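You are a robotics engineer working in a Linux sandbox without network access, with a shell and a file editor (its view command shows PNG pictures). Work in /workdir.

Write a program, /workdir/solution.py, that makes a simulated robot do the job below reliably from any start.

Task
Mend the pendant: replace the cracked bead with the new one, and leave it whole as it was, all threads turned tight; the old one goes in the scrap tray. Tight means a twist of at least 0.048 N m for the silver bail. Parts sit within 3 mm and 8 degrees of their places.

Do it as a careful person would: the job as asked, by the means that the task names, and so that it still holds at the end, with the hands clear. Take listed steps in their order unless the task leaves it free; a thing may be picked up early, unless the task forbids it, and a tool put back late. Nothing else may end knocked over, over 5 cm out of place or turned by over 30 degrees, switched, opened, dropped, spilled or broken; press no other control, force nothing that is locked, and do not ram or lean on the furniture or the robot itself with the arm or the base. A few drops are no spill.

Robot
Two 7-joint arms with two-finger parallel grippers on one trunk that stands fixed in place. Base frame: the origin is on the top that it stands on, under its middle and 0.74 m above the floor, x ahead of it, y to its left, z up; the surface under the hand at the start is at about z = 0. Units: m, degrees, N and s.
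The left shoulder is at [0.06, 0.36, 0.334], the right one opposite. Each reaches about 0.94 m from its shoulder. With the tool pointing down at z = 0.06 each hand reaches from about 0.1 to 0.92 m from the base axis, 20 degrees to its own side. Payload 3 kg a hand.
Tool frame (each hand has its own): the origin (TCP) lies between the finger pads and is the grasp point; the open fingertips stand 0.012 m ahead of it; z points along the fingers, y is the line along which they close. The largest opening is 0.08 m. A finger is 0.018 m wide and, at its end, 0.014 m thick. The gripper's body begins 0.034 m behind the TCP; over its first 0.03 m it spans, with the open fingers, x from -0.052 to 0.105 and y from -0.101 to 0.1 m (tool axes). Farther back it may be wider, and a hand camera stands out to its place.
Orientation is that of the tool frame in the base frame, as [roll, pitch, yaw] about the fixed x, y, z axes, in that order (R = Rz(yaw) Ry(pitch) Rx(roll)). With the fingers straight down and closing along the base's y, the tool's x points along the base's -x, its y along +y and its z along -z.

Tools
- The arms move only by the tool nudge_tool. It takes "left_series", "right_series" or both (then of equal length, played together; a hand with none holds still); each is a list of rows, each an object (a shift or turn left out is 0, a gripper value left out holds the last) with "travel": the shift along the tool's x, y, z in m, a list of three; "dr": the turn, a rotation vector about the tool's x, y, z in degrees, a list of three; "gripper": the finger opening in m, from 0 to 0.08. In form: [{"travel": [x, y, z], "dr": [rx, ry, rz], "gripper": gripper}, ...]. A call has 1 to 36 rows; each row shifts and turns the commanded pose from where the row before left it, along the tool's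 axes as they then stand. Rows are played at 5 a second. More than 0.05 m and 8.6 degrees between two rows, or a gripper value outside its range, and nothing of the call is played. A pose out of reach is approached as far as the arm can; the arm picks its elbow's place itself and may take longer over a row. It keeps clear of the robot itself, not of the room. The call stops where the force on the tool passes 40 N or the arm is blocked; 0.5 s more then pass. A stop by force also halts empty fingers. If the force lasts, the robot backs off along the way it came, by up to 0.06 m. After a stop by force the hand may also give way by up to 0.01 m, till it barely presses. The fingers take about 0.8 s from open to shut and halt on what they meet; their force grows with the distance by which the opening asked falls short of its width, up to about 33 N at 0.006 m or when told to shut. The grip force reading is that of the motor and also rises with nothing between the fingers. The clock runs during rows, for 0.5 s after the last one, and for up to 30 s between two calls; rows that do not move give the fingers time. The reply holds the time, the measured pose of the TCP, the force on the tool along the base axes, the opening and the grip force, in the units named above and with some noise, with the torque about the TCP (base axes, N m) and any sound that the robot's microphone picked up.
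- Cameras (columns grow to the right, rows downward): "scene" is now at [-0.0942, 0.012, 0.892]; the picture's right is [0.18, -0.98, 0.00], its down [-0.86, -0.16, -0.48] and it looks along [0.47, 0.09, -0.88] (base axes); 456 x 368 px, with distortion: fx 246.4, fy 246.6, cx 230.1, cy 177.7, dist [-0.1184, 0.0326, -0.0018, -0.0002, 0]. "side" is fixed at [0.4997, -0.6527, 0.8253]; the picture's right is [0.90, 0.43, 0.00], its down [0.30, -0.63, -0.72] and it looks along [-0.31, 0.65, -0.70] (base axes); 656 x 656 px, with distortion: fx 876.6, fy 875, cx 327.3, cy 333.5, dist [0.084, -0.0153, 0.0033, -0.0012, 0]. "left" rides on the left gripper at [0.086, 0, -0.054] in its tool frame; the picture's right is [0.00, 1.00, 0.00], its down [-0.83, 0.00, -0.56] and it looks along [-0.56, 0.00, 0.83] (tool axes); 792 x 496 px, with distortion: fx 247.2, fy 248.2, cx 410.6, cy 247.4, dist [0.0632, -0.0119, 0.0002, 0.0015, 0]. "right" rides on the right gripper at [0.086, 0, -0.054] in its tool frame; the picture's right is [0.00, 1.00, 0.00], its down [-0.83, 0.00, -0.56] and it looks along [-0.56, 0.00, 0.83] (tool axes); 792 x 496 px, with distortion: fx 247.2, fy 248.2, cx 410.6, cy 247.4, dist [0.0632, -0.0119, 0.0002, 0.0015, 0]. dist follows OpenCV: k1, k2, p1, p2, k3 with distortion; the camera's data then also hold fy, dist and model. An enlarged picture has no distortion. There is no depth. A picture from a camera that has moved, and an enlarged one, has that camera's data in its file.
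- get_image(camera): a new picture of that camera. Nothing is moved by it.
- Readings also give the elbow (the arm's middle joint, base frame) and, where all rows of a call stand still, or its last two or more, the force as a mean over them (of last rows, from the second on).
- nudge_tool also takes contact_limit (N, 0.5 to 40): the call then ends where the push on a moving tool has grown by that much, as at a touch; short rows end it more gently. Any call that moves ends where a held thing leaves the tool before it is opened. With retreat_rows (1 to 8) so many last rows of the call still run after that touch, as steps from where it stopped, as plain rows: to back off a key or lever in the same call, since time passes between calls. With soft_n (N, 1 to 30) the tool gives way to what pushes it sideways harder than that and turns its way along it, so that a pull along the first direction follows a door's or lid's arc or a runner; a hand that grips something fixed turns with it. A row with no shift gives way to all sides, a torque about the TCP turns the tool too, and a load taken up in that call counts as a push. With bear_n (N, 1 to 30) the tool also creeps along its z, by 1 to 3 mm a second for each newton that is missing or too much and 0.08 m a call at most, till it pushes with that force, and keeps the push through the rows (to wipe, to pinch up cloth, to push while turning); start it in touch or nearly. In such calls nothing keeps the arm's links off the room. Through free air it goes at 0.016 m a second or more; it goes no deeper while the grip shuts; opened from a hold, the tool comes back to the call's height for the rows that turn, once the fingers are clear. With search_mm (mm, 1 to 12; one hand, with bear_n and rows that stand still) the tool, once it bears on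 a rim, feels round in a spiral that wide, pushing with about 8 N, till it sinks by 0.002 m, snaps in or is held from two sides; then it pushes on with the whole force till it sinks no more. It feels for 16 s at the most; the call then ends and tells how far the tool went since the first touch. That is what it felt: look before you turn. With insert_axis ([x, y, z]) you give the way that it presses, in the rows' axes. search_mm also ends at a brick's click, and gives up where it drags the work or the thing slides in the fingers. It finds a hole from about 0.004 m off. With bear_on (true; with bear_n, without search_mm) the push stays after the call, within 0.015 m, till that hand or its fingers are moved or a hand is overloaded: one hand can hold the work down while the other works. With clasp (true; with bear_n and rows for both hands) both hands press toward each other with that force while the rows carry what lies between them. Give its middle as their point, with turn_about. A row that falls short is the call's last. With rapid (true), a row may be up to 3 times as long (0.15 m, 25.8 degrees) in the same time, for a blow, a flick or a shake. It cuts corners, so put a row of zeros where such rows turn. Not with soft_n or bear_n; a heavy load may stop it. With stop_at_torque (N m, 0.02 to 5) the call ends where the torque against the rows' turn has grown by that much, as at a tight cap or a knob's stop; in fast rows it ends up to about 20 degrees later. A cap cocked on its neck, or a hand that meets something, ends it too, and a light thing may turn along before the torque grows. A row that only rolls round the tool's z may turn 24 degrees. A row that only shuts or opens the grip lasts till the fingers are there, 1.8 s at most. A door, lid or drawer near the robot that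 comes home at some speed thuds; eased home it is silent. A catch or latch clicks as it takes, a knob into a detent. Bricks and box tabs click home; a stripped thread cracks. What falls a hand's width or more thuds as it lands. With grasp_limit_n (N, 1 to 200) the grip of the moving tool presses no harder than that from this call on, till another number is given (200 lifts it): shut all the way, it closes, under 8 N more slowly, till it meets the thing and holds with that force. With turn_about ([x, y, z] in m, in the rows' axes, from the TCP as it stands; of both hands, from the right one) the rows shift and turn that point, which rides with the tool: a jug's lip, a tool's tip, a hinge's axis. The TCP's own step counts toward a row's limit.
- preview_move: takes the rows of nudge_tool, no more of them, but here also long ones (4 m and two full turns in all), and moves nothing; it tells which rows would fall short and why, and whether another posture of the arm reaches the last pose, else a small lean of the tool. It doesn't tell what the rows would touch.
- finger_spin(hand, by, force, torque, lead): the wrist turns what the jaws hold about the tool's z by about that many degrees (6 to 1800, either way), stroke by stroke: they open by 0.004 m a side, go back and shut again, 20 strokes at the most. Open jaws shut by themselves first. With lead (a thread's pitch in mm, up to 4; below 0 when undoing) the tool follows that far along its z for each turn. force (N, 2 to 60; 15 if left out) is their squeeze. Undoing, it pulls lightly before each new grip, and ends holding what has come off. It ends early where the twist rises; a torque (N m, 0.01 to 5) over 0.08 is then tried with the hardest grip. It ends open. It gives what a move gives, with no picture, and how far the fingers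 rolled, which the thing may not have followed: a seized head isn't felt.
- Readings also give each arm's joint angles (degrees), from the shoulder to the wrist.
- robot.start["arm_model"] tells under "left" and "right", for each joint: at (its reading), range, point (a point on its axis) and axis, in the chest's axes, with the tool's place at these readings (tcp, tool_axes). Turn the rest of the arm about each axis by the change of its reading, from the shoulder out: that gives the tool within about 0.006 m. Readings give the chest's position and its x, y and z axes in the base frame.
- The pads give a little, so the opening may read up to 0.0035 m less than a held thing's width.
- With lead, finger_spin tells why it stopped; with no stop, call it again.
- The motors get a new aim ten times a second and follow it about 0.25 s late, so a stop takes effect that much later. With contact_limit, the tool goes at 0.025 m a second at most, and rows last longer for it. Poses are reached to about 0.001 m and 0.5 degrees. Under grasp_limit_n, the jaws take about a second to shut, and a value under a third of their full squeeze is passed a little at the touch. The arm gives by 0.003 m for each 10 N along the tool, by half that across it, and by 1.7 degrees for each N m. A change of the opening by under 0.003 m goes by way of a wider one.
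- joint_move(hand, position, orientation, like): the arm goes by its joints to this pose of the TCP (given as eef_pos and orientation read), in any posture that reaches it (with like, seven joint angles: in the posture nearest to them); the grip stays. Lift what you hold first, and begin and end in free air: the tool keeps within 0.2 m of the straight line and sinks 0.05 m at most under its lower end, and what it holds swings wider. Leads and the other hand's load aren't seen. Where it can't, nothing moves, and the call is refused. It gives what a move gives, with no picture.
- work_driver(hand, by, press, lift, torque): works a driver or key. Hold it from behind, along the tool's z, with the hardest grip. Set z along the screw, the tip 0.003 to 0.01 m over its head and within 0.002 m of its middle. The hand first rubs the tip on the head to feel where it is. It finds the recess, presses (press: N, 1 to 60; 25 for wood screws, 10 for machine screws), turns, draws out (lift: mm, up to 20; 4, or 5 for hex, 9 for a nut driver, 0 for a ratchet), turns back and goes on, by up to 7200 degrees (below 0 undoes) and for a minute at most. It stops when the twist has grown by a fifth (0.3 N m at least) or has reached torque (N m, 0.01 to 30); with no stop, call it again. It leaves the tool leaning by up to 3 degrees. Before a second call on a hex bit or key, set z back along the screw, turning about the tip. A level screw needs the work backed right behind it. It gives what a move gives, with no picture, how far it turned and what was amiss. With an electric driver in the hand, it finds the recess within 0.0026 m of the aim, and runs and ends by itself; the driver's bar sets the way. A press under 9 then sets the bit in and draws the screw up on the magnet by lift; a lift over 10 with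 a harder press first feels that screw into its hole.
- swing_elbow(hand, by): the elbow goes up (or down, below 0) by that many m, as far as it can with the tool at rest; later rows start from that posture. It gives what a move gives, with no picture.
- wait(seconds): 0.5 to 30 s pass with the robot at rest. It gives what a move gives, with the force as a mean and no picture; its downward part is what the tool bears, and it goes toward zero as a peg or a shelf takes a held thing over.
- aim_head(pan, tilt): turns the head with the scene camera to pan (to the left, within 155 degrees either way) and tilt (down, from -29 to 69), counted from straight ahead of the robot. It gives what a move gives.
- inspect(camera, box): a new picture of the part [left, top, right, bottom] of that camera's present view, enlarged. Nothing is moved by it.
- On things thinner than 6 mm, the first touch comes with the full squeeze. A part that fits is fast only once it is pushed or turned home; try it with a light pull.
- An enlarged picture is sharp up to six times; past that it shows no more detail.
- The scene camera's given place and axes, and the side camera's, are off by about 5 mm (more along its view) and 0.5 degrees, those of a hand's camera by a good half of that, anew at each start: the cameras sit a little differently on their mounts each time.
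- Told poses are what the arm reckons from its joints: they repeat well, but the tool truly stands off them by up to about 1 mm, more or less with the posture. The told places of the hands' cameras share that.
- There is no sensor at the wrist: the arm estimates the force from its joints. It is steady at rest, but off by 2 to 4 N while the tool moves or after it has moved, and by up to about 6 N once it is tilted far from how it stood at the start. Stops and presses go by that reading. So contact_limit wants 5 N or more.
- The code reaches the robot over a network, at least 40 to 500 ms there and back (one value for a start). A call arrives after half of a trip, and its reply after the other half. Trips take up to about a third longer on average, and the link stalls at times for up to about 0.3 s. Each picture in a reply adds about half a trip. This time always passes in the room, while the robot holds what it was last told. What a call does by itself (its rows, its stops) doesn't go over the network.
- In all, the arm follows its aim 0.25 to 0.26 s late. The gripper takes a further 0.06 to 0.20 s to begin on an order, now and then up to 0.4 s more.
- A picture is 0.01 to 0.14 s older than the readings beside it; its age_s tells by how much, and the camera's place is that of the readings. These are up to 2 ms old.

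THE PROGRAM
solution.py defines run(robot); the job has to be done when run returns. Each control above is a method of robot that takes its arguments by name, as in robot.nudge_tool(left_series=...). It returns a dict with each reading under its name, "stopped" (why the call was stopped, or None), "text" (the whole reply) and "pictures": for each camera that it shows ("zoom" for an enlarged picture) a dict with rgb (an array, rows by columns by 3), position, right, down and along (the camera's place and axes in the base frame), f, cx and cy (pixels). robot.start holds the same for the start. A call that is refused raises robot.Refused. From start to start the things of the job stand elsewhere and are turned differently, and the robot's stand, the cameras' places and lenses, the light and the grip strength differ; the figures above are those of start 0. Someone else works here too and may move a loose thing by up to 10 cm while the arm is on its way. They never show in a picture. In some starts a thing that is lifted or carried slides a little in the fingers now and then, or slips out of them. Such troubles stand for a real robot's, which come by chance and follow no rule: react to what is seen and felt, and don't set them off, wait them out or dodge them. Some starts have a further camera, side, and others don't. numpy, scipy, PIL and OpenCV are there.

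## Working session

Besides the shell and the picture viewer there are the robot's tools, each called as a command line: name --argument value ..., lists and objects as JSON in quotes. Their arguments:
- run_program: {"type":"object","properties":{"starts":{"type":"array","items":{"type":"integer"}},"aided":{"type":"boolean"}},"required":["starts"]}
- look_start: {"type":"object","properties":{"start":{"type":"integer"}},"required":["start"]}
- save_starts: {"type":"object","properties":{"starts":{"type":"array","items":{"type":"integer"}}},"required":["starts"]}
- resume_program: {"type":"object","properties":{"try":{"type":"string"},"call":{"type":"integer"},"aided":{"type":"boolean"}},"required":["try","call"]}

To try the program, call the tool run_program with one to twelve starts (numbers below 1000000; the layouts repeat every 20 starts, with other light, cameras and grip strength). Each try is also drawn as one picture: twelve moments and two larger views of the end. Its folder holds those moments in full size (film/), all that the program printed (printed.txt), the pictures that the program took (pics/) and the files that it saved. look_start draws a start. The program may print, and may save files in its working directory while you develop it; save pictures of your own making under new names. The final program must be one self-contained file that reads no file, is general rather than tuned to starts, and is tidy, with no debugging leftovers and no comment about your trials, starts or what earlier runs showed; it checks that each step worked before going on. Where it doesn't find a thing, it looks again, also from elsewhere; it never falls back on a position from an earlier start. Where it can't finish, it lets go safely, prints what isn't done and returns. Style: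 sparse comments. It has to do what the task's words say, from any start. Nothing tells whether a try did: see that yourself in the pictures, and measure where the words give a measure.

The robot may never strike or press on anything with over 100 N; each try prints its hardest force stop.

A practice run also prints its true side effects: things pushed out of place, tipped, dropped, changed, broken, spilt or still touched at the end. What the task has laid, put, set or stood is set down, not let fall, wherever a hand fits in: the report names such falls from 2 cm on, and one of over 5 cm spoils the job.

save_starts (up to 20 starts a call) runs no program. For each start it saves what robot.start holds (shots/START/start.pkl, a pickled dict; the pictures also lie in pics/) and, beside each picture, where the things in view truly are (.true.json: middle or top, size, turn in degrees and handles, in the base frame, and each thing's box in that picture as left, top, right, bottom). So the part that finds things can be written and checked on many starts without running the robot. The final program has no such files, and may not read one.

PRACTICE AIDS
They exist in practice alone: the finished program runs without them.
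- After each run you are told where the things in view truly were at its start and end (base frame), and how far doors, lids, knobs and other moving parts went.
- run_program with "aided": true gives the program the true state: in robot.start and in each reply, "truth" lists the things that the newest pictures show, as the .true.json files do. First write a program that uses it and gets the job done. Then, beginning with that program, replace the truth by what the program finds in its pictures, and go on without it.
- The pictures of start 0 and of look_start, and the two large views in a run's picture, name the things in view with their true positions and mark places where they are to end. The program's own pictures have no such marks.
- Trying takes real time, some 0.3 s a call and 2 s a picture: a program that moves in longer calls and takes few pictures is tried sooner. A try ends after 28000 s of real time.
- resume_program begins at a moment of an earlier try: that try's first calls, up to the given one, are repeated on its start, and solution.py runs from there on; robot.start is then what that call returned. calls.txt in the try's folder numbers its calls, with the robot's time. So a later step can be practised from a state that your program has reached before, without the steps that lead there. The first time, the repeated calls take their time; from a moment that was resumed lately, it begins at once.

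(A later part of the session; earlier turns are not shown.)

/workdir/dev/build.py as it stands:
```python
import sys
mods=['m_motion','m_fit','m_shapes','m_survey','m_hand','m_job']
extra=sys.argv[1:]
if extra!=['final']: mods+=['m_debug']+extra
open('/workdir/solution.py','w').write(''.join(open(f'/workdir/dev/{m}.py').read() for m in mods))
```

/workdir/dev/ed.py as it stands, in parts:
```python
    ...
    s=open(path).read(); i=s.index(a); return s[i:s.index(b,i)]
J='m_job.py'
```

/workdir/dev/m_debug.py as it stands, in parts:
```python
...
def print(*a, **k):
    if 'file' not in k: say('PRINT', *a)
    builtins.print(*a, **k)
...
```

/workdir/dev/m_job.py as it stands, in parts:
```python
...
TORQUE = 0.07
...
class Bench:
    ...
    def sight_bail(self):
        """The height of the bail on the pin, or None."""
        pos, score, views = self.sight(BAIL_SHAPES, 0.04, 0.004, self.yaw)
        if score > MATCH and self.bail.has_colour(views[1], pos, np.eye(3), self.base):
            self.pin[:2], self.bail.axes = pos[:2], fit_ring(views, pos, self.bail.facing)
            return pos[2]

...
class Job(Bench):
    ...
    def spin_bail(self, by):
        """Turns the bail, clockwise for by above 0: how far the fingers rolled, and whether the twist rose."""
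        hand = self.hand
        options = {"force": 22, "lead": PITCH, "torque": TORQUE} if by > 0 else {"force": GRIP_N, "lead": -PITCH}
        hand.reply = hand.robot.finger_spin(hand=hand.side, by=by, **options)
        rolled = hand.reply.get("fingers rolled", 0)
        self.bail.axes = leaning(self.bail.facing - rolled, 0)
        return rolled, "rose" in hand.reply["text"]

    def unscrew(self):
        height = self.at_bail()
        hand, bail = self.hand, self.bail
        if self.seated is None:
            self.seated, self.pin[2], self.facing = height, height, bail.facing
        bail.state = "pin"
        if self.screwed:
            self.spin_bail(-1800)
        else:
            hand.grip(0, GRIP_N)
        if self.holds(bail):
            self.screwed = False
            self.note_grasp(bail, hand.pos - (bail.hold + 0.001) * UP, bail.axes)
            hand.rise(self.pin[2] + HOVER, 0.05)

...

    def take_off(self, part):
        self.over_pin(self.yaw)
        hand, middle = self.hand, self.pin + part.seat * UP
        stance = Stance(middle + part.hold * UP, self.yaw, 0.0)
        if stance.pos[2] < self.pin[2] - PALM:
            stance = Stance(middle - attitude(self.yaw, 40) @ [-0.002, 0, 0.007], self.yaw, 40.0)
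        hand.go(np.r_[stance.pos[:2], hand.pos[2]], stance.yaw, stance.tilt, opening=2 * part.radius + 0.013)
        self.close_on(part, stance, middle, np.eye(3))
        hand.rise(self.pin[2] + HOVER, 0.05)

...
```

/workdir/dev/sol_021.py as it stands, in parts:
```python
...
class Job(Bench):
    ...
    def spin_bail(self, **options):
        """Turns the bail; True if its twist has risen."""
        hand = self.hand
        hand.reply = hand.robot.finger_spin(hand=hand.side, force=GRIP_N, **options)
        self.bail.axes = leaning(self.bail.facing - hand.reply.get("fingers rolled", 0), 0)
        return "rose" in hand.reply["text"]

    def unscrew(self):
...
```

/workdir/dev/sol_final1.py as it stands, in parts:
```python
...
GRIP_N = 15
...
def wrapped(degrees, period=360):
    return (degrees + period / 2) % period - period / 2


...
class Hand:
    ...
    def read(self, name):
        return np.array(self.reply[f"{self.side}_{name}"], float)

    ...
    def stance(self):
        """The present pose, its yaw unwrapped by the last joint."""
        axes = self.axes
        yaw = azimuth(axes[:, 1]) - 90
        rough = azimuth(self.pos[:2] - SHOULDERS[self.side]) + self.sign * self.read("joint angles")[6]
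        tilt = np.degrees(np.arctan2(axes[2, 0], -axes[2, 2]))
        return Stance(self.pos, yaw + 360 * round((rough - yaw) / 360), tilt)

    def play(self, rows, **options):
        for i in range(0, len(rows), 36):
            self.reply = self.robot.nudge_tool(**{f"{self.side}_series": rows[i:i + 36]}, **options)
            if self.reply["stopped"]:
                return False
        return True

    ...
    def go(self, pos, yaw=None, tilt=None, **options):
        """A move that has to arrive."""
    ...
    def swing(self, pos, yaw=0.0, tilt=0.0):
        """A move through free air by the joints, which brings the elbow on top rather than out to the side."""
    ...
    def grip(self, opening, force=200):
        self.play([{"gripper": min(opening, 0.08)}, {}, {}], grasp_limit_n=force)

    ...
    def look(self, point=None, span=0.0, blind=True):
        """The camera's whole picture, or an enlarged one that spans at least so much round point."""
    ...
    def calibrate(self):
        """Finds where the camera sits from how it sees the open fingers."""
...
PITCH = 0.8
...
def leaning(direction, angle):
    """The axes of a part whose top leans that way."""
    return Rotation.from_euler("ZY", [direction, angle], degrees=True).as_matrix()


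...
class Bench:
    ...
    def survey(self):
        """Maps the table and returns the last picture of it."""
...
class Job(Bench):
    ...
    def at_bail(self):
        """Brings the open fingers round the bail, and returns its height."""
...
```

View /workdir/runs/043_start133/film.png

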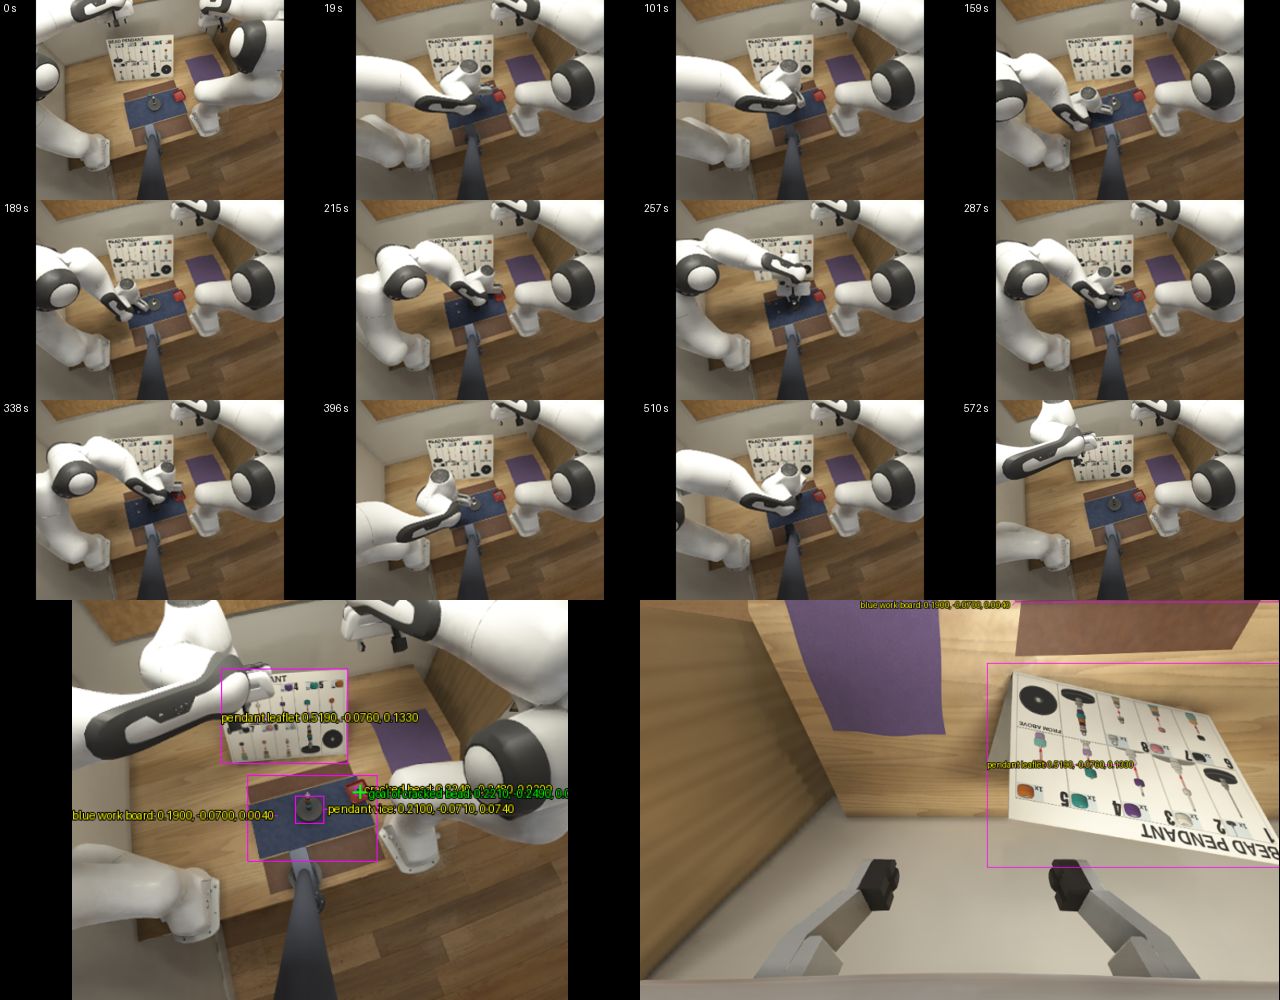

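```bash
cd /workdir/dev; cat > x_gauge.py <<'E'


def experiment(robot):
    fresh = robot.start['time'] < 1
    r = robot.wait(seconds=.5)
    robot.start = dict(r, pictures={s: robot.get_image(camera=s)['pictures'][s] for s in ('left', 'right')})
    j = Job(robot)
    side = 'left' if fresh or abs(r['left_eef_pos'][1]) < .2 else 'right'
    h = j.hand = j.worker = j.hands[side == 'right']
    h.grip(.08); h.calibrate()
    if fresh:
        for g in j.hands: g.go(g.home, 0., 0.)
        h.swing(h.hub)
    j.survey(); j.bail.axes = leaning(-90, 0)
    j.at_bail()
    y0, p0 = h.stance.yaw, h.pos
    robot.get_image(camera=side); b0 = TRUTH['silver bail']['yaw']
    print('bail', b0, 'vice', TRUTH.get('pendant vice', {}).get('yaw'))
    for f in (1, 1.5, 2, 2.5, 3, 3.5, 4, 5, 6, 7, 8, 10, 12, 15):
        h.grip(0, f); h.play([{}] * 3); grip = float(h.read('grip_force'))
        h.play([{'dr': [0, 0, -1.5]}] * 5 + [{}]); h.grip(.02); h.go(p0, y0)
        robot.get_image(camera=side)
        print('limit', f, 'grip', grip, 'bail', TRUTH['silver bail']['yaw'], 'vice', TRUTH.get('pendant vice', {}).get('yaw'))
        if abs(wrapped(TRUTH['silver bail']['yaw'] - b0)) > 5: break
E
python build.py x_gauge; tail -1 ../runs/043_start133/calls.txt; tail -1 ../runs/043_start128/calls.txt
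```

```text
243 572.1 s nudge_tool
230 543.0 s nudge_tool
```

run_program --starts '[127,133]' --aided true

```text
start 127: the program ran to its end; ended at 120 s after 90 calls; force stops 0; side effects: none; picture: runs/044_start127/film.png
truly, at the start (base frame, m): purple bead middle [0.21, -0.02, 0.076], turned -90.0 degrees; new bead middle [0.127, -0.083, 0.016], turned 21.0 degrees; amber bead middle [0.21, -0.02, 0.105], turned -90.0 degrees; black bead middle [0.21, -0.02, 0.117], turned -90.0 degrees; silver bail middle [0.21, -0.02, 0.145], turned -90.0 degrees; cracked bead middle [0.21, -0.02, 0.091], turned -90.0 degrees; scrap tray top [0.294, -0.126, 0.011], turned 97.0 degrees; pendant leaflet middle [0.509, 0.084, 0.133], turned -107.0 degrees
truly, at the end (base frame, m): white bead middle [0.21, -0.02, 0.065], turned -89.0 degrees; purple bead middle [0.21, -0.02, 0.076], turned -89.0 degrees; new bead middle [0.127, -0.083, 0.016], turned 21.0 degrees; amber bead middle [0.21, -0.02, 0.105], turned -89.0 degrees; black bead middle [0.21, -0.02, 0.117], turned -89.0 degrees; pink bead middle [0.21, -0.02, 0.128], turned -89.0 degrees; silver bail middle [0.21, -0.02, 0.145], turned -84.0 degrees; cracked bead middle [0.21, -0.02, 0.091], turned -89.0 degrees; scrap tray top [0.294, -0.126, 0.011], turned 97.0 degrees; pendant vice middle [0.21, -0.02, 0.074], turned -89.0 degrees; blue work board middle [0.19, -0.02, 0.004], turned -90.0 degrees; scrap tray middle [0.295, -0.126, 0.016], turned -83.0 degrees; pendant leaflet middle [0.509, 0.084, 0.133], turned -107.0 degrees; purple cloth middle [0.377, -0.474, 0.0], its own corners [[0.249, -0.343, 0.001], [0.244, -0.592, 0.001], [0.497, -0.599, 0.001], [0.501, -0.35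, 0.002]], 100% lying open
bail -90.0 vice -90.0
limit 1 grip 4.0 bail -90.0 vice -90.0
limit 1.5 grip 4.5 bail -90.0 vice -90.0
limit 2 grip 4.5 bail -90.0 vice -90.0
limit 2.5 grip 4.5 bail -90.0 vice -90.0
limit 3 grip 4.0 bail -90.0 vice -90.0
limit 3.5 grip 4.7 bail -90.0 vice -90.0
limit 4 grip 3.4 bail -90.0 vice -90.0
limit 5 grip 6.2 bail -89.0 vice -89.0
limit 6 grip 8.2 bail -89.0 vice -89.0
limit 7 grip 7.7 bail -89.0 vice -89.0
limit 8 grip 8.6 bail -89.0 vice -89.0
limit 10 grip 10.8 bail -84.0 vice -89.0
sim 120.2

start 133: the program ran to its end; ended at 133 s after 102 calls; force stops 0; side effects: none; picture: runs/044_start133/film.png
truly, at the start (base frame, m): white bead middle [0.21, -0.07, 0.065], turned -90.0 degrees; purple bead middle [0.21, -0.07, 0.076], turned -90.0 degrees; new bead middle [0.288, -0.056, 0.016], turned 30.0 degrees; amber bead middle [0.21, -0.07, 0.105], turned -90.0 degrees; black bead middle [0.21, -0.07, 0.117], turned -90.0 degrees; pink bead middle [0.21, -0.07, 0.128], turned -90.0 degrees; silver bail middle [0.21, -0.07, 0.145], turned -90.0 degrees; cracked bead middle [0.21, -0.07, 0.091], turned -90.0 degrees; scrap tray top [0.221, -0.249, 0.012], turned 7.0 degrees; pendant leaflet middle [0.519, -0.076, 0.133], turned -102.0 degrees; purple cloth middle [0.377, -0.523, 0.0], its own corners [[0.249, -0.393, 0.001], [0.245, -0.642, 0.001], [0.497, -0.649, 0.001], [0.501, -0.4, 0.002]], 100% lying open
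truly, at the end (base frame, m): white bead middle [0.21, -0.07, 0.065], turned -90.0 degrees; purple bead middle [0.21, -0.07, 0.076], turned -90.0 degrees; new bead middle [0.288, -0.056, 0.016], turned 30.0 degrees; amber bead middle [0.21, -0.07, 0.105], turned -90.0 degrees; black bead middle [0.21, -0.07, 0.117], turned -90.0 degrees; pink bead middle [0.21, -0.07, 0.128], turned -90.0 degrees; silver bail middle [0.21, -0.07, 0.145], turned -85.0 degrees; cracked bead middle [0.21, -0.07, 0.091], turned -90.0 degrees; scrap tray top [0.221, -0.249, 0.012], turned 7.0 degrees; pendant vice middle [0.21, -0.07, 0.074], turned -90.0 degrees; blue work board middle [0.19, -0.07, 0.004], turned -90.0 degrees; scrap tray middle [0.221, -0.249, 0.017], turned -173.0 degrees; pendant leaflet middle [0.519, -0.076, 0.133], turned -102.0 degrees
bail -90.0 vice -90.0
limit 1 grip 1.9 bail -90.0 vice -90.0
limit 1.5 grip 2.3 bail -90.0 vice -90.0
limit 2 grip 3.5 bail -90.0 vice -90.0
limit 2.5 grip 3.5 bail -90.0 vice -90.0
limit 3 grip 2.8 bail -90.0 vice -90.0
limit 3.5 grip 5.0 bail -90.0 vice -90.0
limit 4 grip 2.9 bail -90.0 vice -90.0
limit 5 grip 6.7 bail -90.0 vice -90.0
limit 6 grip 6.9 bail -90.0 vice -90.0
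limit 7 grip 8.6 bail -90.0 vice -90.0
limit 8 grip 9.5 bail -90.0 vice -90.0
limit 10 grip 8.9 bail -89.0 vice -90.0
limit 12 grip 9.6 bail -89.0 vice -90.0
limit 15 grip 12.8 bail -85.0 vice -90.0
sim 133.2
```

resume_program --try "043_start127" --call 221 --aided true

```text
start 127: the program ran to its end; ended at 657 s after 81 calls; force stops 0; side effects: none; picture: runs/045_start127/film.png
truly, at the start (base frame, m): purple bead middle [0.21, -0.02, 0.076], turned -90.0 degrees; new bead middle [0.127, -0.083, 0.016], turned 21.0 degrees; amber bead middle [0.21, -0.02, 0.105], turned -90.0 degrees; black bead middle [0.21, -0.02, 0.117], turned -90.0 degrees; silver bail middle [0.21, -0.02, 0.145], turned -90.0 degrees; cracked bead middle [0.21, -0.02, 0.091], turned -90.0 degrees; scrap tray top [0.294, -0.126, 0.011], turned 97.0 degrees; pendant leaflet middle [0.509, 0.084, 0.133], turned -107.0 degrees
truly, at the end (base frame, m): white bead middle [0.207, -0.02, 0.065], turned -89.0 degrees; purple bead middle [0.207, -0.02, 0.076], turned -89.0 degrees; new bead middle [0.207, -0.02, 0.091], turned 6.0 degrees; amber bead middle [0.207, -0.02, 0.105], turned -86.0 degrees; black bead middle [0.207, -0.02, 0.117], turned -88.0 degrees; pink bead middle [0.207, -0.019, 0.128], turned -85.0 degrees; silver bail middle [0.207, -0.02, 0.145], turned 93.0 degrees; cracked bead middle [0.307, -0.131, 0.017], turned -110.0 degrees; scrap tray top [0.295, -0.126, 0.011], turned 97.0 degrees; pendant vice middle [0.207, -0.02, 0.074], turned -89.0 degrees; blue work board middle [0.19, -0.02, 0.004], turned -90.0 degrees; scrap tray middle [0.296, -0.126, 0.016], turned -83.0 degrees; pendant leaflet middle [0.509, 0.084, 0.133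], turned -107.0 degrees; purple cloth middle [0.377, -0.474, 0.0], its own corners [[0.249, -0.343, 0.001], [0.244, -0.592, 0.001], [0.497, -0.599, 0.001], [0.501, -0.35, 0.002]], 100% lying open
bail 86.0 vice -91.0
limit 1 grip 4.1 bail 86.0 vice -91.0
limit 1.5 grip 3.1 bail 86.0 vice -91.0
limit 2 grip 5.0 bail 86.0 vice -91.0
limit 2.5 grip 4.2 bail 86.0 vice -91.0
limit 3 grip 6.1 bail 87.0 vice -91.0
limit 3.5 grip 4.0 bail 87.0 vice -91.0
limit 4 grip 4.4 bail 87.0 vice -91.0
limit 5 grip 4.4 bail 87.0 vice -91.0
limit 6 grip 5.2 bail 88.0 vice -90.0
limit 7 grip 9.4 bail 90.0 vice -88.0
limit 8 grip 8.6 bail 93.0 vice -89.0
sim 656.9
```

resume_program --try "043_start128" --call 230 --aided true

```text
start 128: the program ran to its end; ended at 662 s after 93 calls; force stops 0; side effects: none; picture: runs/046_start128/film.png
truly, at the start (base frame, m): white bead middle [0.21, 0.08, 0.065], turned -90.0 degrees; purple bead middle [0.21, 0.08, 0.076], turned -90.0 degrees; new bead middle [0.282, -0.036, 0.016], turned 92.0 degrees; amber bead middle [0.21, 0.08, 0.105], turned -90.0 degrees; black bead middle [0.21, 0.08, 0.117], turned -90.0 degrees; pink bead middle [0.21, 0.08, 0.128], turned -90.0 degrees; silver bail middle [0.21, 0.08, 0.145], turned -90.0 degrees; cracked bead middle [0.21, 0.08, 0.091], turned -90.0 degrees; scrap tray top [0.225, 0.22, 0.012], turned 90.0 degrees; pendant leaflet middle [0.479, 0.083, 0.133], turned -107.0 degrees; scrap tray middle [0.225, 0.22, 0.017], turned -90.0 degrees
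truly, at the end (base frame, m): white bead middle [0.209, 0.079, 0.065], turned -87.0 degrees; purple bead middle [0.209, 0.079, 0.076], turned -87.0 degrees; new bead middle [0.209, 0.079, 0.091], turned 91.0 degrees; amber bead middle [0.209, 0.079, 0.105], turned -88.0 degrees; black bead middle [0.209, 0.079, 0.117], turned -89.0 degrees; pink bead middle [0.209, 0.079, 0.128], turned -88.0 degrees; silver bail middle [0.209, 0.079, 0.145], turned -83.0 degrees; cracked bead middle [0.228, 0.219, 0.02], turned -108.0 degrees; scrap tray top [0.225, 0.22, 0.012], turned 90.0 degrees; pendant vice middle [0.209, 0.079, 0.074], turned -87.0 degrees; blue work board middle [0.19, 0.08, 0.004], turned -90.0 degrees; scrap tray middle [0.225, 0.22, 0.017], turned -90.0 degrees; pendant leaflet middle [0.479, 0.083, 0.133], turned -107.0 degrees
bail -89.0 vice -90.0
limit 1 grip 3.5 bail -89.0 vice -90.0
limit 1.5 grip 3.6 bail -89.0 vice -90.0
limit 2 grip 4.1 bail -89.0 vice -90.0
limit 2.5 grip 2.4 bail -89.0 vice -90.0
limit 3 grip 4.2 bail -89.0 vice -90.0
limit 3.5 grip 4.3 bail -89.0 vice -90.0
limit 4 grip 3.9 bail -89.0 vice -90.0
limit 5 grip 5.9 bail -89.0 vice -90.0
limit 6 grip 8.4 bail -88.0 vice -90.0
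limit 7 grip 7.2 bail -88.0 vice -90.0
limit 8 grip 7.2 bail -88.0 vice -90.0
limit 10 grip 8.9 bail -86.0 vice -87.0
limit 12 grip 9.8 bail -83.0 vice -87.0
sim 661.5
```

```bash
cd /workdir; cp dev/sol_final1.py solution.py
```

```text
(no output)
```

```bash
cd /workdir/dev; cat > x_gauge2.py <<'E'


def experiment(robot):
    j = Job(robot)
    h = j.hand = j.worker = j.hands[0]
    h.calibrate()
    for g in j.hands: g.go(g.home, 0., 0.)
    h.swing(h.hub)
    j.survey(); j.bail.axes = leaning(-90, 0)
    def rel():
        robot.get_image(camera=h.side)
        return TRUTH['silver bail']['yaw'], wrapped(TRUTH['silver bail']['yaw'] - TRUTH['pendant vice']['yaw'])
    def square():
        y, _ = rel(); h.go(h.pos, -15 + wrapped(y + 15, 36))
    def gauge(tag):
        j.at_bail(); p0 = h.pos; b0 = rel()[1]; seq = []
        for f in (3, 5, 6, 7, 8, 9, 10, 11, 12, 14, 16, 18, 21, 25):
            square(); h.grip(0, f); h.play([{'dr': [0, 0, -1.5]}] * 5 + [{}]); h.grip(.02); h.go(p0)
            b = rel()[1]; seq.append((f, round(b - b0)))
            if b - b0 > 3: break
        print('GAUGE', tag, 'at', b0, 'vice', TRUTH['pendant vice']['yaw'], seq)
    def undo():
        square(); h.grip(0, 18); h.play([{'dr': [0, 0, -6]}] * 8 + [{}]); h.grip(.022); square()
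    def spin(by, force, torque):
        h.reply = robot.finger_spin(hand=h.side, by=by, force=force, torque=torque, lead=PITCH)
        return h.reply.get('fingers rolled'), 'rose' in h.reply['text'], rel()[1]
    def slip(f):
        square(); h.grip(0, f); h.play([{'dr': [0, 0, 2]}] * 7 + [{}]); h.grip(.024)
    gauge('delivered')
    undo(); print(spin(120, 22, .07)); gauge('spin .07')
    undo(); print(spin(120, 22, .07)); slip(15); gauge('spin .07 + slip 15')
    undo(); print(spin(120, 22, .03)); gauge('spin .03')
    undo(); print(spin(120, 22, .07)); slip(22); gauge('spin .07 + slip 22')
    undo(); print(spin(120, 22, .07)); slip(15)
    for T in (.048, .08):
        for F in (2, 3, 4, 6, 8, 10, 13):
            square(); r = spin(24, F, T); print('CAL T', T, 'F', F, r)
            if r[1]: break
    print(spin(40, 22, .12)); gauge('spin .12')
E
python build.py x_gauge2
```

```text
(no output)
```

run_program --starts '[127,133,125,129]' --aided true

```text
start 127: the program ran to its end; ended at 627 s after 420 calls; force stops 0; side effects: none; picture: runs/047_start127/film.png
truly, at the start (base frame, m): purple bead middle [0.21, -0.02, 0.076], turned -90.0 degrees; new bead middle [0.127, -0.083, 0.016], turned 21.0 degrees; amber bead middle [0.21, -0.02, 0.105], turned -90.0 degrees; black bead middle [0.21, -0.02, 0.117], turned -90.0 degrees; silver bail middle [0.21, -0.02, 0.145], turned -90.0 degrees; cracked bead middle [0.21, -0.02, 0.091], turned -90.0 degrees; scrap tray top [0.294, -0.126, 0.011], turned 97.0 degrees; pendant leaflet middle [0.509, 0.084, 0.133], turned -107.0 degrees
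truly, at the end (base frame, m): white bead middle [0.207, -0.018, 0.065], turned -22.0 degrees; purple bead middle [0.207, -0.018, 0.076], turned -22.0 degrees; new bead middle [0.127, -0.083, 0.016], turned 21.0 degrees; amber bead middle [0.207, -0.018, 0.105], turned -22.0 degrees; black bead middle [0.207, -0.019, 0.117], turned -22.0 degrees; pink bead middle [0.207, -0.019, 0.128], turned -22.0 degrees; silver bail middle [0.207, -0.018, 0.145], turned -16.0 degrees; cracked bead middle [0.207, -0.018, 0.091], turned -22.0 degrees; scrap tray top [0.296, -0.126, 0.011], turned 96.0 degrees; pendant vice middle [0.207, -0.018, 0.074], turned -22.0 degrees; blue work board middle [0.19, -0.02, 0.004], turned -90.0 degrees; scrap tray middle [0.297, -0.126, 0.016], turned -84.0 degrees; pendant leaflet middle [0.509, 0.084, 0.133], turned -107.0 degrees; purple cloth middle [0.377, -0.474, 0.0], its own corners [[0.249, -0.343, 0.001], [0.244, -0.592, 0.001], [0.497, -0.599, 0.001], [0.501, -0.35, 0.002]], 100% lying open
GAUGE delivered at 0.0 vice -76.0 [(3, 0), (5, 0), (6, 0), (7, 0), (8, 0), (9, 1), (10, 5)]
(32.0, True, 0.0)
GAUGE spin .07 at 0.0 vice -75.0 [(3, 0), (5, 0), (6, 0), (7, 1), (8, 4)]
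(32.0, True, 6.0)
GAUGE spin .07 + slip 15 at 0.0 vice -75.0 [(3, 0), (5, 0), (6, 0), (7, 3), (8, 3), (9, 8)]
(1.0, True, 9.0)
GAUGE spin .03 at 9.0 vice -31.0 [(3, 0), (5, 0), (6, 0), (7, 5)]
(42.0, True, 8.0)
GAUGE spin .07 + slip 22 at 0.0 vice -19.0 [(3, 0), (5, 0), (6, 0), (7, 0), (8, 0), (9, 0), (10, 0), (11, 6)]
(39.0, True, 0.0)
CAL T 0.048 F 2 (24.0, False, 0.0)
CAL T 0.048 F 3 (24.0, False, 0.0)
CAL T 0.048 F 4 (24.0, False, 0.0)
CAL T 0.048 F 6 (1.0, True, 0.0)
CAL T 0.08 F 2 (24.0, False, 0.0)
CAL T 0.08 F 3 (24.0, False, 0.0)
CAL T 0.08 F 4 (24.0, False, 0.0)
CAL T 0.08 F 6 (24.0, False, 0.0)
CAL T 0.08 F 8 (24.0, False, 0.0)
CAL T 0.08 F 10 (24.0, False, 0.0)
CAL T 0.08 F 13 (2.0, True, 0.0)
(1.0, True, 0.0)
GAUGE spin .12 at 0.0 vice -22.0 [(3, 0), (5, 0), (6, 0), (7, 6)]
sim 627.2

start 133: the program ran to its end; ended at 730 s after 516 calls; force stops 0; side effects: none; picture: runs/047_start133/film.png
truly, at the start (base frame, m): white bead middle [0.21, -0.07, 0.065], turned -90.0 degrees; purple bead middle [0.21, -0.07, 0.076], turned -90.0 degrees; new bead middle [0.288, -0.056, 0.016], turned 30.0 degrees; amber bead middle [0.21, -0.07, 0.105], turned -90.0 degrees; black bead middle [0.21, -0.07, 0.117], turned -90.0 degrees; pink bead middle [0.21, -0.07, 0.128], turned -90.0 degrees; silver bail middle [0.21, -0.07, 0.145], turned -90.0 degrees; cracked bead middle [0.21, -0.07, 0.091], turned -90.0 degrees; scrap tray top [0.221, -0.249, 0.012], turned 7.0 degrees; pendant leaflet middle [0.519, -0.076, 0.133], turned -102.0 degrees; purple cloth middle [0.377, -0.523, 0.0], its own corners [[0.249, -0.393, 0.001], [0.245, -0.642, 0.001], [0.497, -0.649, 0.001], [0.501, -0.4, 0.002]], 100% lying open
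truly, at the end (base frame, m): white bead middle [0.211, -0.069, 0.065], turned -73.0 degrees; purple bead middle [0.211, -0.069, 0.076], turned -73.0 degrees; new bead middle [0.288, -0.056, 0.016], turned 30.0 degrees; amber bead middle [0.211, -0.069, 0.105], turned -73.0 degrees; black bead middle [0.211, -0.069, 0.117], turned -73.0 degrees; pink bead middle [0.211, -0.069, 0.128], turned -73.0 degrees; silver bail middle [0.211, -0.069, 0.145], turned -67.0 degrees; cracked bead middle [0.211, -0.069, 0.091], turned -73.0 degrees; scrap tray top [0.221, -0.249, 0.012], turned 7.0 degrees; pendant vice middle [0.211, -0.069, 0.074], turned -73.0 degrees; blue work board middle [0.19, -0.07, 0.004], turned -90.0 degrees; scrap tray middle [0.221, -0.249, 0.017], turned -173.0 degrees; pendant leaflet middle [0.519, -0.076, 0.133], turned -102.0 degrees
GAUGE delivered at 0.0 vice -87.0 [(3, 0), (5, 0), (6, 0), (7, 0), (8, 0), (9, 0), (10, 1), (11, 1), (12, 2), (14, 6)]
(39.0, True, 0.0)
GAUGE spin .07 at 0.0 vice -86.0 [(3, 0), (5, 0), (6, 0), (7, 0), (8, 0), (9, 0), (10, 0), (11, 0), (12, 5)]
(42.0, True, 8.0)
GAUGE spin .07 + slip 15 at 0.0 vice -77.0 [(3, 0), (5, 0), (6, 0), (7, 1), (8, 0), (9, 1), (10, 1), (11, 1), (12, 2), (14, 4)]
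(12.0, True, 22.0)
GAUGE spin .03 at 22.0 vice -74.0 [(3, 7)]
(64.0, True, 0.0)
GAUGE spin .07 + slip 22 at 0.0 vice -73.0 [(3, 1), (5, 1), (6, 1), (7, 1), (8, 1), (9, 1), (10, 1), (11, 2), (12, 7)]
(42.0, True, 12.0)
CAL T 0.048 F 2 (24.0, False, 0.0)
CAL T 0.048 F 3 (24.0, False, 0.0)
CAL T 0.048 F 4 (24.0, False, 0.0)
CAL T 0.048 F 6 (24.0, False, 0.0)
CAL T 0.048 F 8 (0.0, True, 0.0)
CAL T 0.08 F 2 (24.0, False, 0.0)
CAL T 0.08 F 3 (24.0, False, 0.0)
CAL T 0.08 F 4 (24.0, False, 0.0)
CAL T 0.08 F 6 (24.0, False, 0.0)
CAL T 0.08 F 8 (24.0, False, 0.0)
CAL T 0.08 F 10 (24.0, False, 0.0)
CAL T 0.08 F 13 (2.0, True, 0.0)
(40.0, False, 0.0)
GAUGE spin .12 at 0.0 vice -73.0 [(3, 0), (5, 0), (6, 0), (7, 0), (8, 1), (9, 1), (10, 1), (11, 6)]
sim 729.5

start 125: the program ran to its end; ended at 637 s after 411 calls; force stops 0; side effects: none; picture: runs/047_start125/film.png
truly, at the start (base frame, m): purple bead middle [0.21, -0.02, 0.076], turned -90.0 degrees; new bead middle [0.164, -0.212, 0.016], turned -7.0 degrees; amber bead middle [0.21, -0.02, 0.105], turned -90.0 degrees; black bead middle [0.21, -0.02, 0.117], turned -90.0 degrees; silver bail middle [0.21, -0.02, 0.145], turned -90.0 degrees; cracked bead middle [0.21, -0.02, 0.091], turned -90.0 degrees; scrap tray top [0.225, 0.12, 0.012], turned 90.0 degrees; pendant leaflet middle [0.496, -0.109, 0.133], turned -82.0 degrees; purple cloth middle [0.377, -0.474, 0.0], its own corners [[0.249, -0.343, 0.001], [0.244, -0.592, 0.001], [0.497, -0.599, 0.001], [0.501, -0.35, 0.002]], 100% lying open
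truly, at the end (base frame, m): white bead middle [0.21, -0.02, 0.065], turned -87.0 degrees; purple bead middle [0.21, -0.02, 0.076], turned -87.0 degrees; new bead middle [0.164, -0.212, 0.016], turned -7.0 degrees; amber bead middle [0.21, -0.02, 0.105], turned -87.0 degrees; black bead middle [0.21, -0.02, 0.117], turned -87.0 degrees; pink bead middle [0.21, -0.02, 0.128], turned -87.0 degrees; silver bail middle [0.21, -0.019, 0.145], turned -79.0 degrees; cracked bead middle [0.21, -0.02, 0.091], turned -87.0 degrees; scrap tray top [0.225, 0.12, 0.012], turned 90.0 degrees; pendant vice middle [0.21, -0.019, 0.074], turned -87.0 degrees; blue work board middle [0.19, -0.02, 0.004], turned -90.0 degrees; scrap tray middle [0.225, 0.12, 0.017], turned -90.0 degrees; pendant leaflet middle [0.496, -0.109, 0.133], turned -82.0 degrees; purple cloth middle [0.377, -0.474, 0.0], its own corners [[0.249, -0.343, 0.001], [0.244, -0.592, 0.001], [0.497, -0.599, 0.001], [0.501, -0.35, 0.002]], 100% lying open
GAUGE delivered at 0.0 vice -89.0 [(3, 0), (5, 0), (6, 0), (7, 1), (8, 0), (9, 6)]
(39.0, True, 0.0)
GAUGE spin .07 at 0.0 vice -88.0 [(3, 0), (5, 1), (6, 1), (7, 0), (8, 1), (9, 6)]
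(39.0, True, 0.0)
GAUGE spin .07 + slip 15 at 0.0 vice -88.0 [(3, 0), (5, 0), (6, 0), (7, 0), (8, 0), (9, 4)]
(22.0, True, 20.0)
GAUGE spin .03 at 20.0 vice -88.0 [(3, 7)]
(64.0, True, 5.0)
GAUGE spin .07 + slip 22 at 0.0 vice -87.0 [(3, 0), (5, 0), (6, 1), (7, 1), (8, 1), (9, 4)]
(39.0, True, 0.0)
CAL T 0.048 F 2 (24.0, False, 0.0)
CAL T 0.048 F 3 (24.0, False, 0.0)
CAL T 0.048 F 4 (24.0, False, 0.0)
CAL T 0.048 F 6 (24.0, False, 0.0)
CAL T 0.048 F 8 (2.0, True, 0.0)
CAL T 0.08 F 2 (24.0, False, 0.0)
CAL T 0.08 F 3 (24.0, False, 0.0)
CAL T 0.08 F 4 (24.0, False, 0.0)
CAL T 0.08 F 6 (24.0, False, 0.0)
CAL T 0.08 F 8 (24.0, False, 0.0)
CAL T 0.08 F 10 (24.0, False, 0.0)
CAL T 0.08 F 13 (1.0, True, 0.0)
(40.0, False, 0.0)
GAUGE spin .12 at 0.0 vice -87.0 [(3, 0), (5, 0), (6, 0), (7, 0), (8, 1), (9, 3), (10, 8)]
sim 637.1

start 129: the program ran to its end; ended at 697 s after 386 calls; force stops 0; side effects: none; picture: runs/047_start129/film.png
truly, at the start (base frame, m): purple bead middle [0.21, -0.02, 0.076], turned -90.0 degrees; new bead middle [0.319, -0.193, 0.008], turned -164.0 degrees; amber bead middle [0.21, -0.02, 0.105], turned -90.0 degrees; black bead middle [0.21, -0.02, 0.117], turned -90.0 degrees; silver bail middle [0.21, -0.02, 0.145], turned -90.0 degrees; cracked bead middle [0.21, -0.02, 0.091], turned -90.0 degrees; scrap tray top [0.225, 0.12, 0.012], turned 90.0 degrees; pendant leaflet middle [0.513, -0.017, 0.133], turned -87.0 degrees
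truly, at the end (base frame, m): white bead middle [0.21, -0.021, 0.065], turned -85.0 degrees; purple bead middle [0.21, -0.021, 0.076], turned -85.0 degrees; new bead middle [0.319, -0.193, 0.008], turned -164.0 degrees; amber bead middle [0.21, -0.021, 0.105], turned -85.0 degrees; black bead middle [0.21, -0.021, 0.117], turned -85.0 degrees; pink bead middle [0.21, -0.021, 0.128], turned -85.0 degrees; silver bail middle [0.21, -0.021, 0.145], turned -80.0 degrees; cracked bead middle [0.21, -0.021, 0.091], turned -85.0 degrees; scrap tray top [0.225, 0.12, 0.012], turned 90.0 degrees; pendant vice middle [0.21, -0.021, 0.074], turned -85.0 degrees; blue work board middle [0.19, -0.02, 0.004], turned -90.0 degrees; scrap tray middle [0.225, 0.12, 0.017], turned -90.0 degrees; pendant leaflet middle [0.513, -0.017, 0.133], turned -87.0 degrees; purple cloth middle [0.377, -0.474, 0.0], its own corners [[0.249, -0.343, 0.001], [0.244, -0.592, 0.001], [0.497, -0.599, 0.001], [0.501, -0.35, 0.002]], 100% lying open
GAUGE delivered at 0.0 vice -86.0 [(3, 0), (5, 0), (6, 0), (7, 0), (8, 0), (9, 1), (10, 5)]
(39.0, True, 0.0)
GAUGE spin .07 at 0.0 vice -87.0 [(3, 0), (5, 0), (6, 0), (7, 0), (8, 4)]
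(39.0, True, 0.0)
GAUGE spin .07 + slip 15 at 0.0 vice -86.0 [(3, 0), (5, 1), (6, 2), (7, 1), (8, 1), (9, 5)]
(32.0, True, 14.0)
GAUGE spin .03 at 14.0 vice -85.0 [(3, 0), (5, 0), (6, 7)]
(42.0, True, 8.0)
GAUGE spin .07 + slip 22 at 0.0 vice -85.0 [(3, 0), (5, 0), (6, 0), (7, 0), (8, 4)]
(32.0, True, 5.0)
CAL T 0.048 F 2 (1.0, True, 0.0)
CAL T 0.08 F 2 (24.0, False, 0.0)
CAL T 0.08 F 3 (24.0, False, 0.0)
CAL T 0.08 F 4 (24.0, False, 0.0)
CAL T 0.08 F 6 (24.0, False, 0.0)
CAL T 0.08 F 8 (24.0, False, 0.0)
CAL T 0.08 F 10 (2.0, True, 0.0)
(1.0, True, 0.0)
GAUGE spin .12 at 0.0 vice -85.0 [(3, 0), (5, 0), (6, 0), (7, 0), (8, 0), (9, 5)]
sim 696.5
```

```bash
cd /workdir; cp dev/sol_final1.py solution.py; grep -h SOUND runs/047*/log.txt
```

```text
(no output)
```

```bash
cd /workdir/dev; python - <<'E'
s=open('m_job.py').read()
def sub(old,new):
    global s
    assert s.count(old)==1,old
    s=s.replace(old,new)
sub('''        """Turns the bail, clockwise for by above 0: how far the fingers rolled, and whether the twist rose."""''',
    '''        """Turns the bail, clockwise for by above 0; True if the twist rose to TORQUE."""''')
sub('''        rolled = hand.reply.get("fingers rolled", 0)
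        self.bail.axes = leaning(self.bail.facing - rolled, 0)
        return rolled, "rose" in hand.reply["text"]
''','''        self.bail.axes = leaning(self.bail.facing - hand.reply.get("fingers rolled", 0), 0)
        return "rose" in hand.reply["text"]
''')
i=s.index('        self.at_bail()\n        hand, before, square'); k=s.index('    def take_off')
s=s[:i]+'''        self.at_bail()
        if not self.spin_bail(770):
            return
        self.at_bail()
        hand, before = self.hand, self.bail.facing
        hand.grip(0, GRIP_N)
        hand.play([{"dr": [0, 0, 2]}] * 7 + [{}])
        hand.grip(0.024)
        height = self.sight_bail()
        if height is not None and abs(height - self.seated) < 0.0013 and abs(wrapped(self.bail.facing - before)) < 7:
            self.bail.state = "tight"

'''+s[k:]
open('m_job.py','w').write(s)
E
python build.py final; cd ..; awk 'length>120{print FILENAME": "FNR": "length}' solution.py; python -c "import solution; print('ok')"; grep -n "spin_bail" solution.py; sed -n '/def spin_bail/,/def take_off/p' solution.py; cp solution.py dev/sol_final2.py
```

```text
ok
906:    def spin_bail(self, by):
921:            self.spin_bail(-1800)
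932:        if not self.spin_bail(770):
1103:            self.spin_bail(720)
    def spin_bail(self, by):
        """Turns the bail, clockwise for by above 0; True if the twist rose to TORQUE."""
        hand = self.hand
        options = {"force": 22, "lead": PITCH, "torque": TORQUE} if by > 0 else {"force": GRIP_N, "lead": -PITCH}
        hand.reply = hand.robot.finger_spin(hand=hand.side, by=by, **options)
        self.bail.axes = leaning(self.bail.facing - hand.reply.get("fingers rolled", 0), 0)
        return "rose" in hand.reply["text"]

    def unscrew(self):
        height = self.at_bail()
        hand, bail = self.hand, self.bail
        if self.seated is None:
            self.seated, self.pin[2], self.facing = height, height, bail.facing
        bail.state = "pin"
        if self.screwed:
            self.spin_bail(-1800)
        else:
            hand.grip(0, GRIP_N)
        if self.holds(bail):
            self.screwed = False
            self.note_grasp(bail, hand.pos - (bail.hold + 0.001) * UP, bail.axes)
            hand.rise(self.pin[2] + HOVER, 0.05)

    def tighten(self):
        """Screws the bail down till the twist rises, then turns on; it is tight if it no longer follows the fingers."""
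        self.at_bail()
        if not self.spin_bail(770):
            return
        self.at_bail()
        hand, before = self.hand, self.bail.facing
        hand.grip(0, GRIP_N)
        hand.play([{"dr": [0, 0, 2]}] * 7 + [{}])
        hand.grip(0.024)
        height = self.sight_bail()
        if height is not None and abs(height - self.seated) < 0.0013 and abs(wrapped(self.bail.facing - before)) < 7:
            self.bail.state = "tight"

    def take_off(self, part):
```

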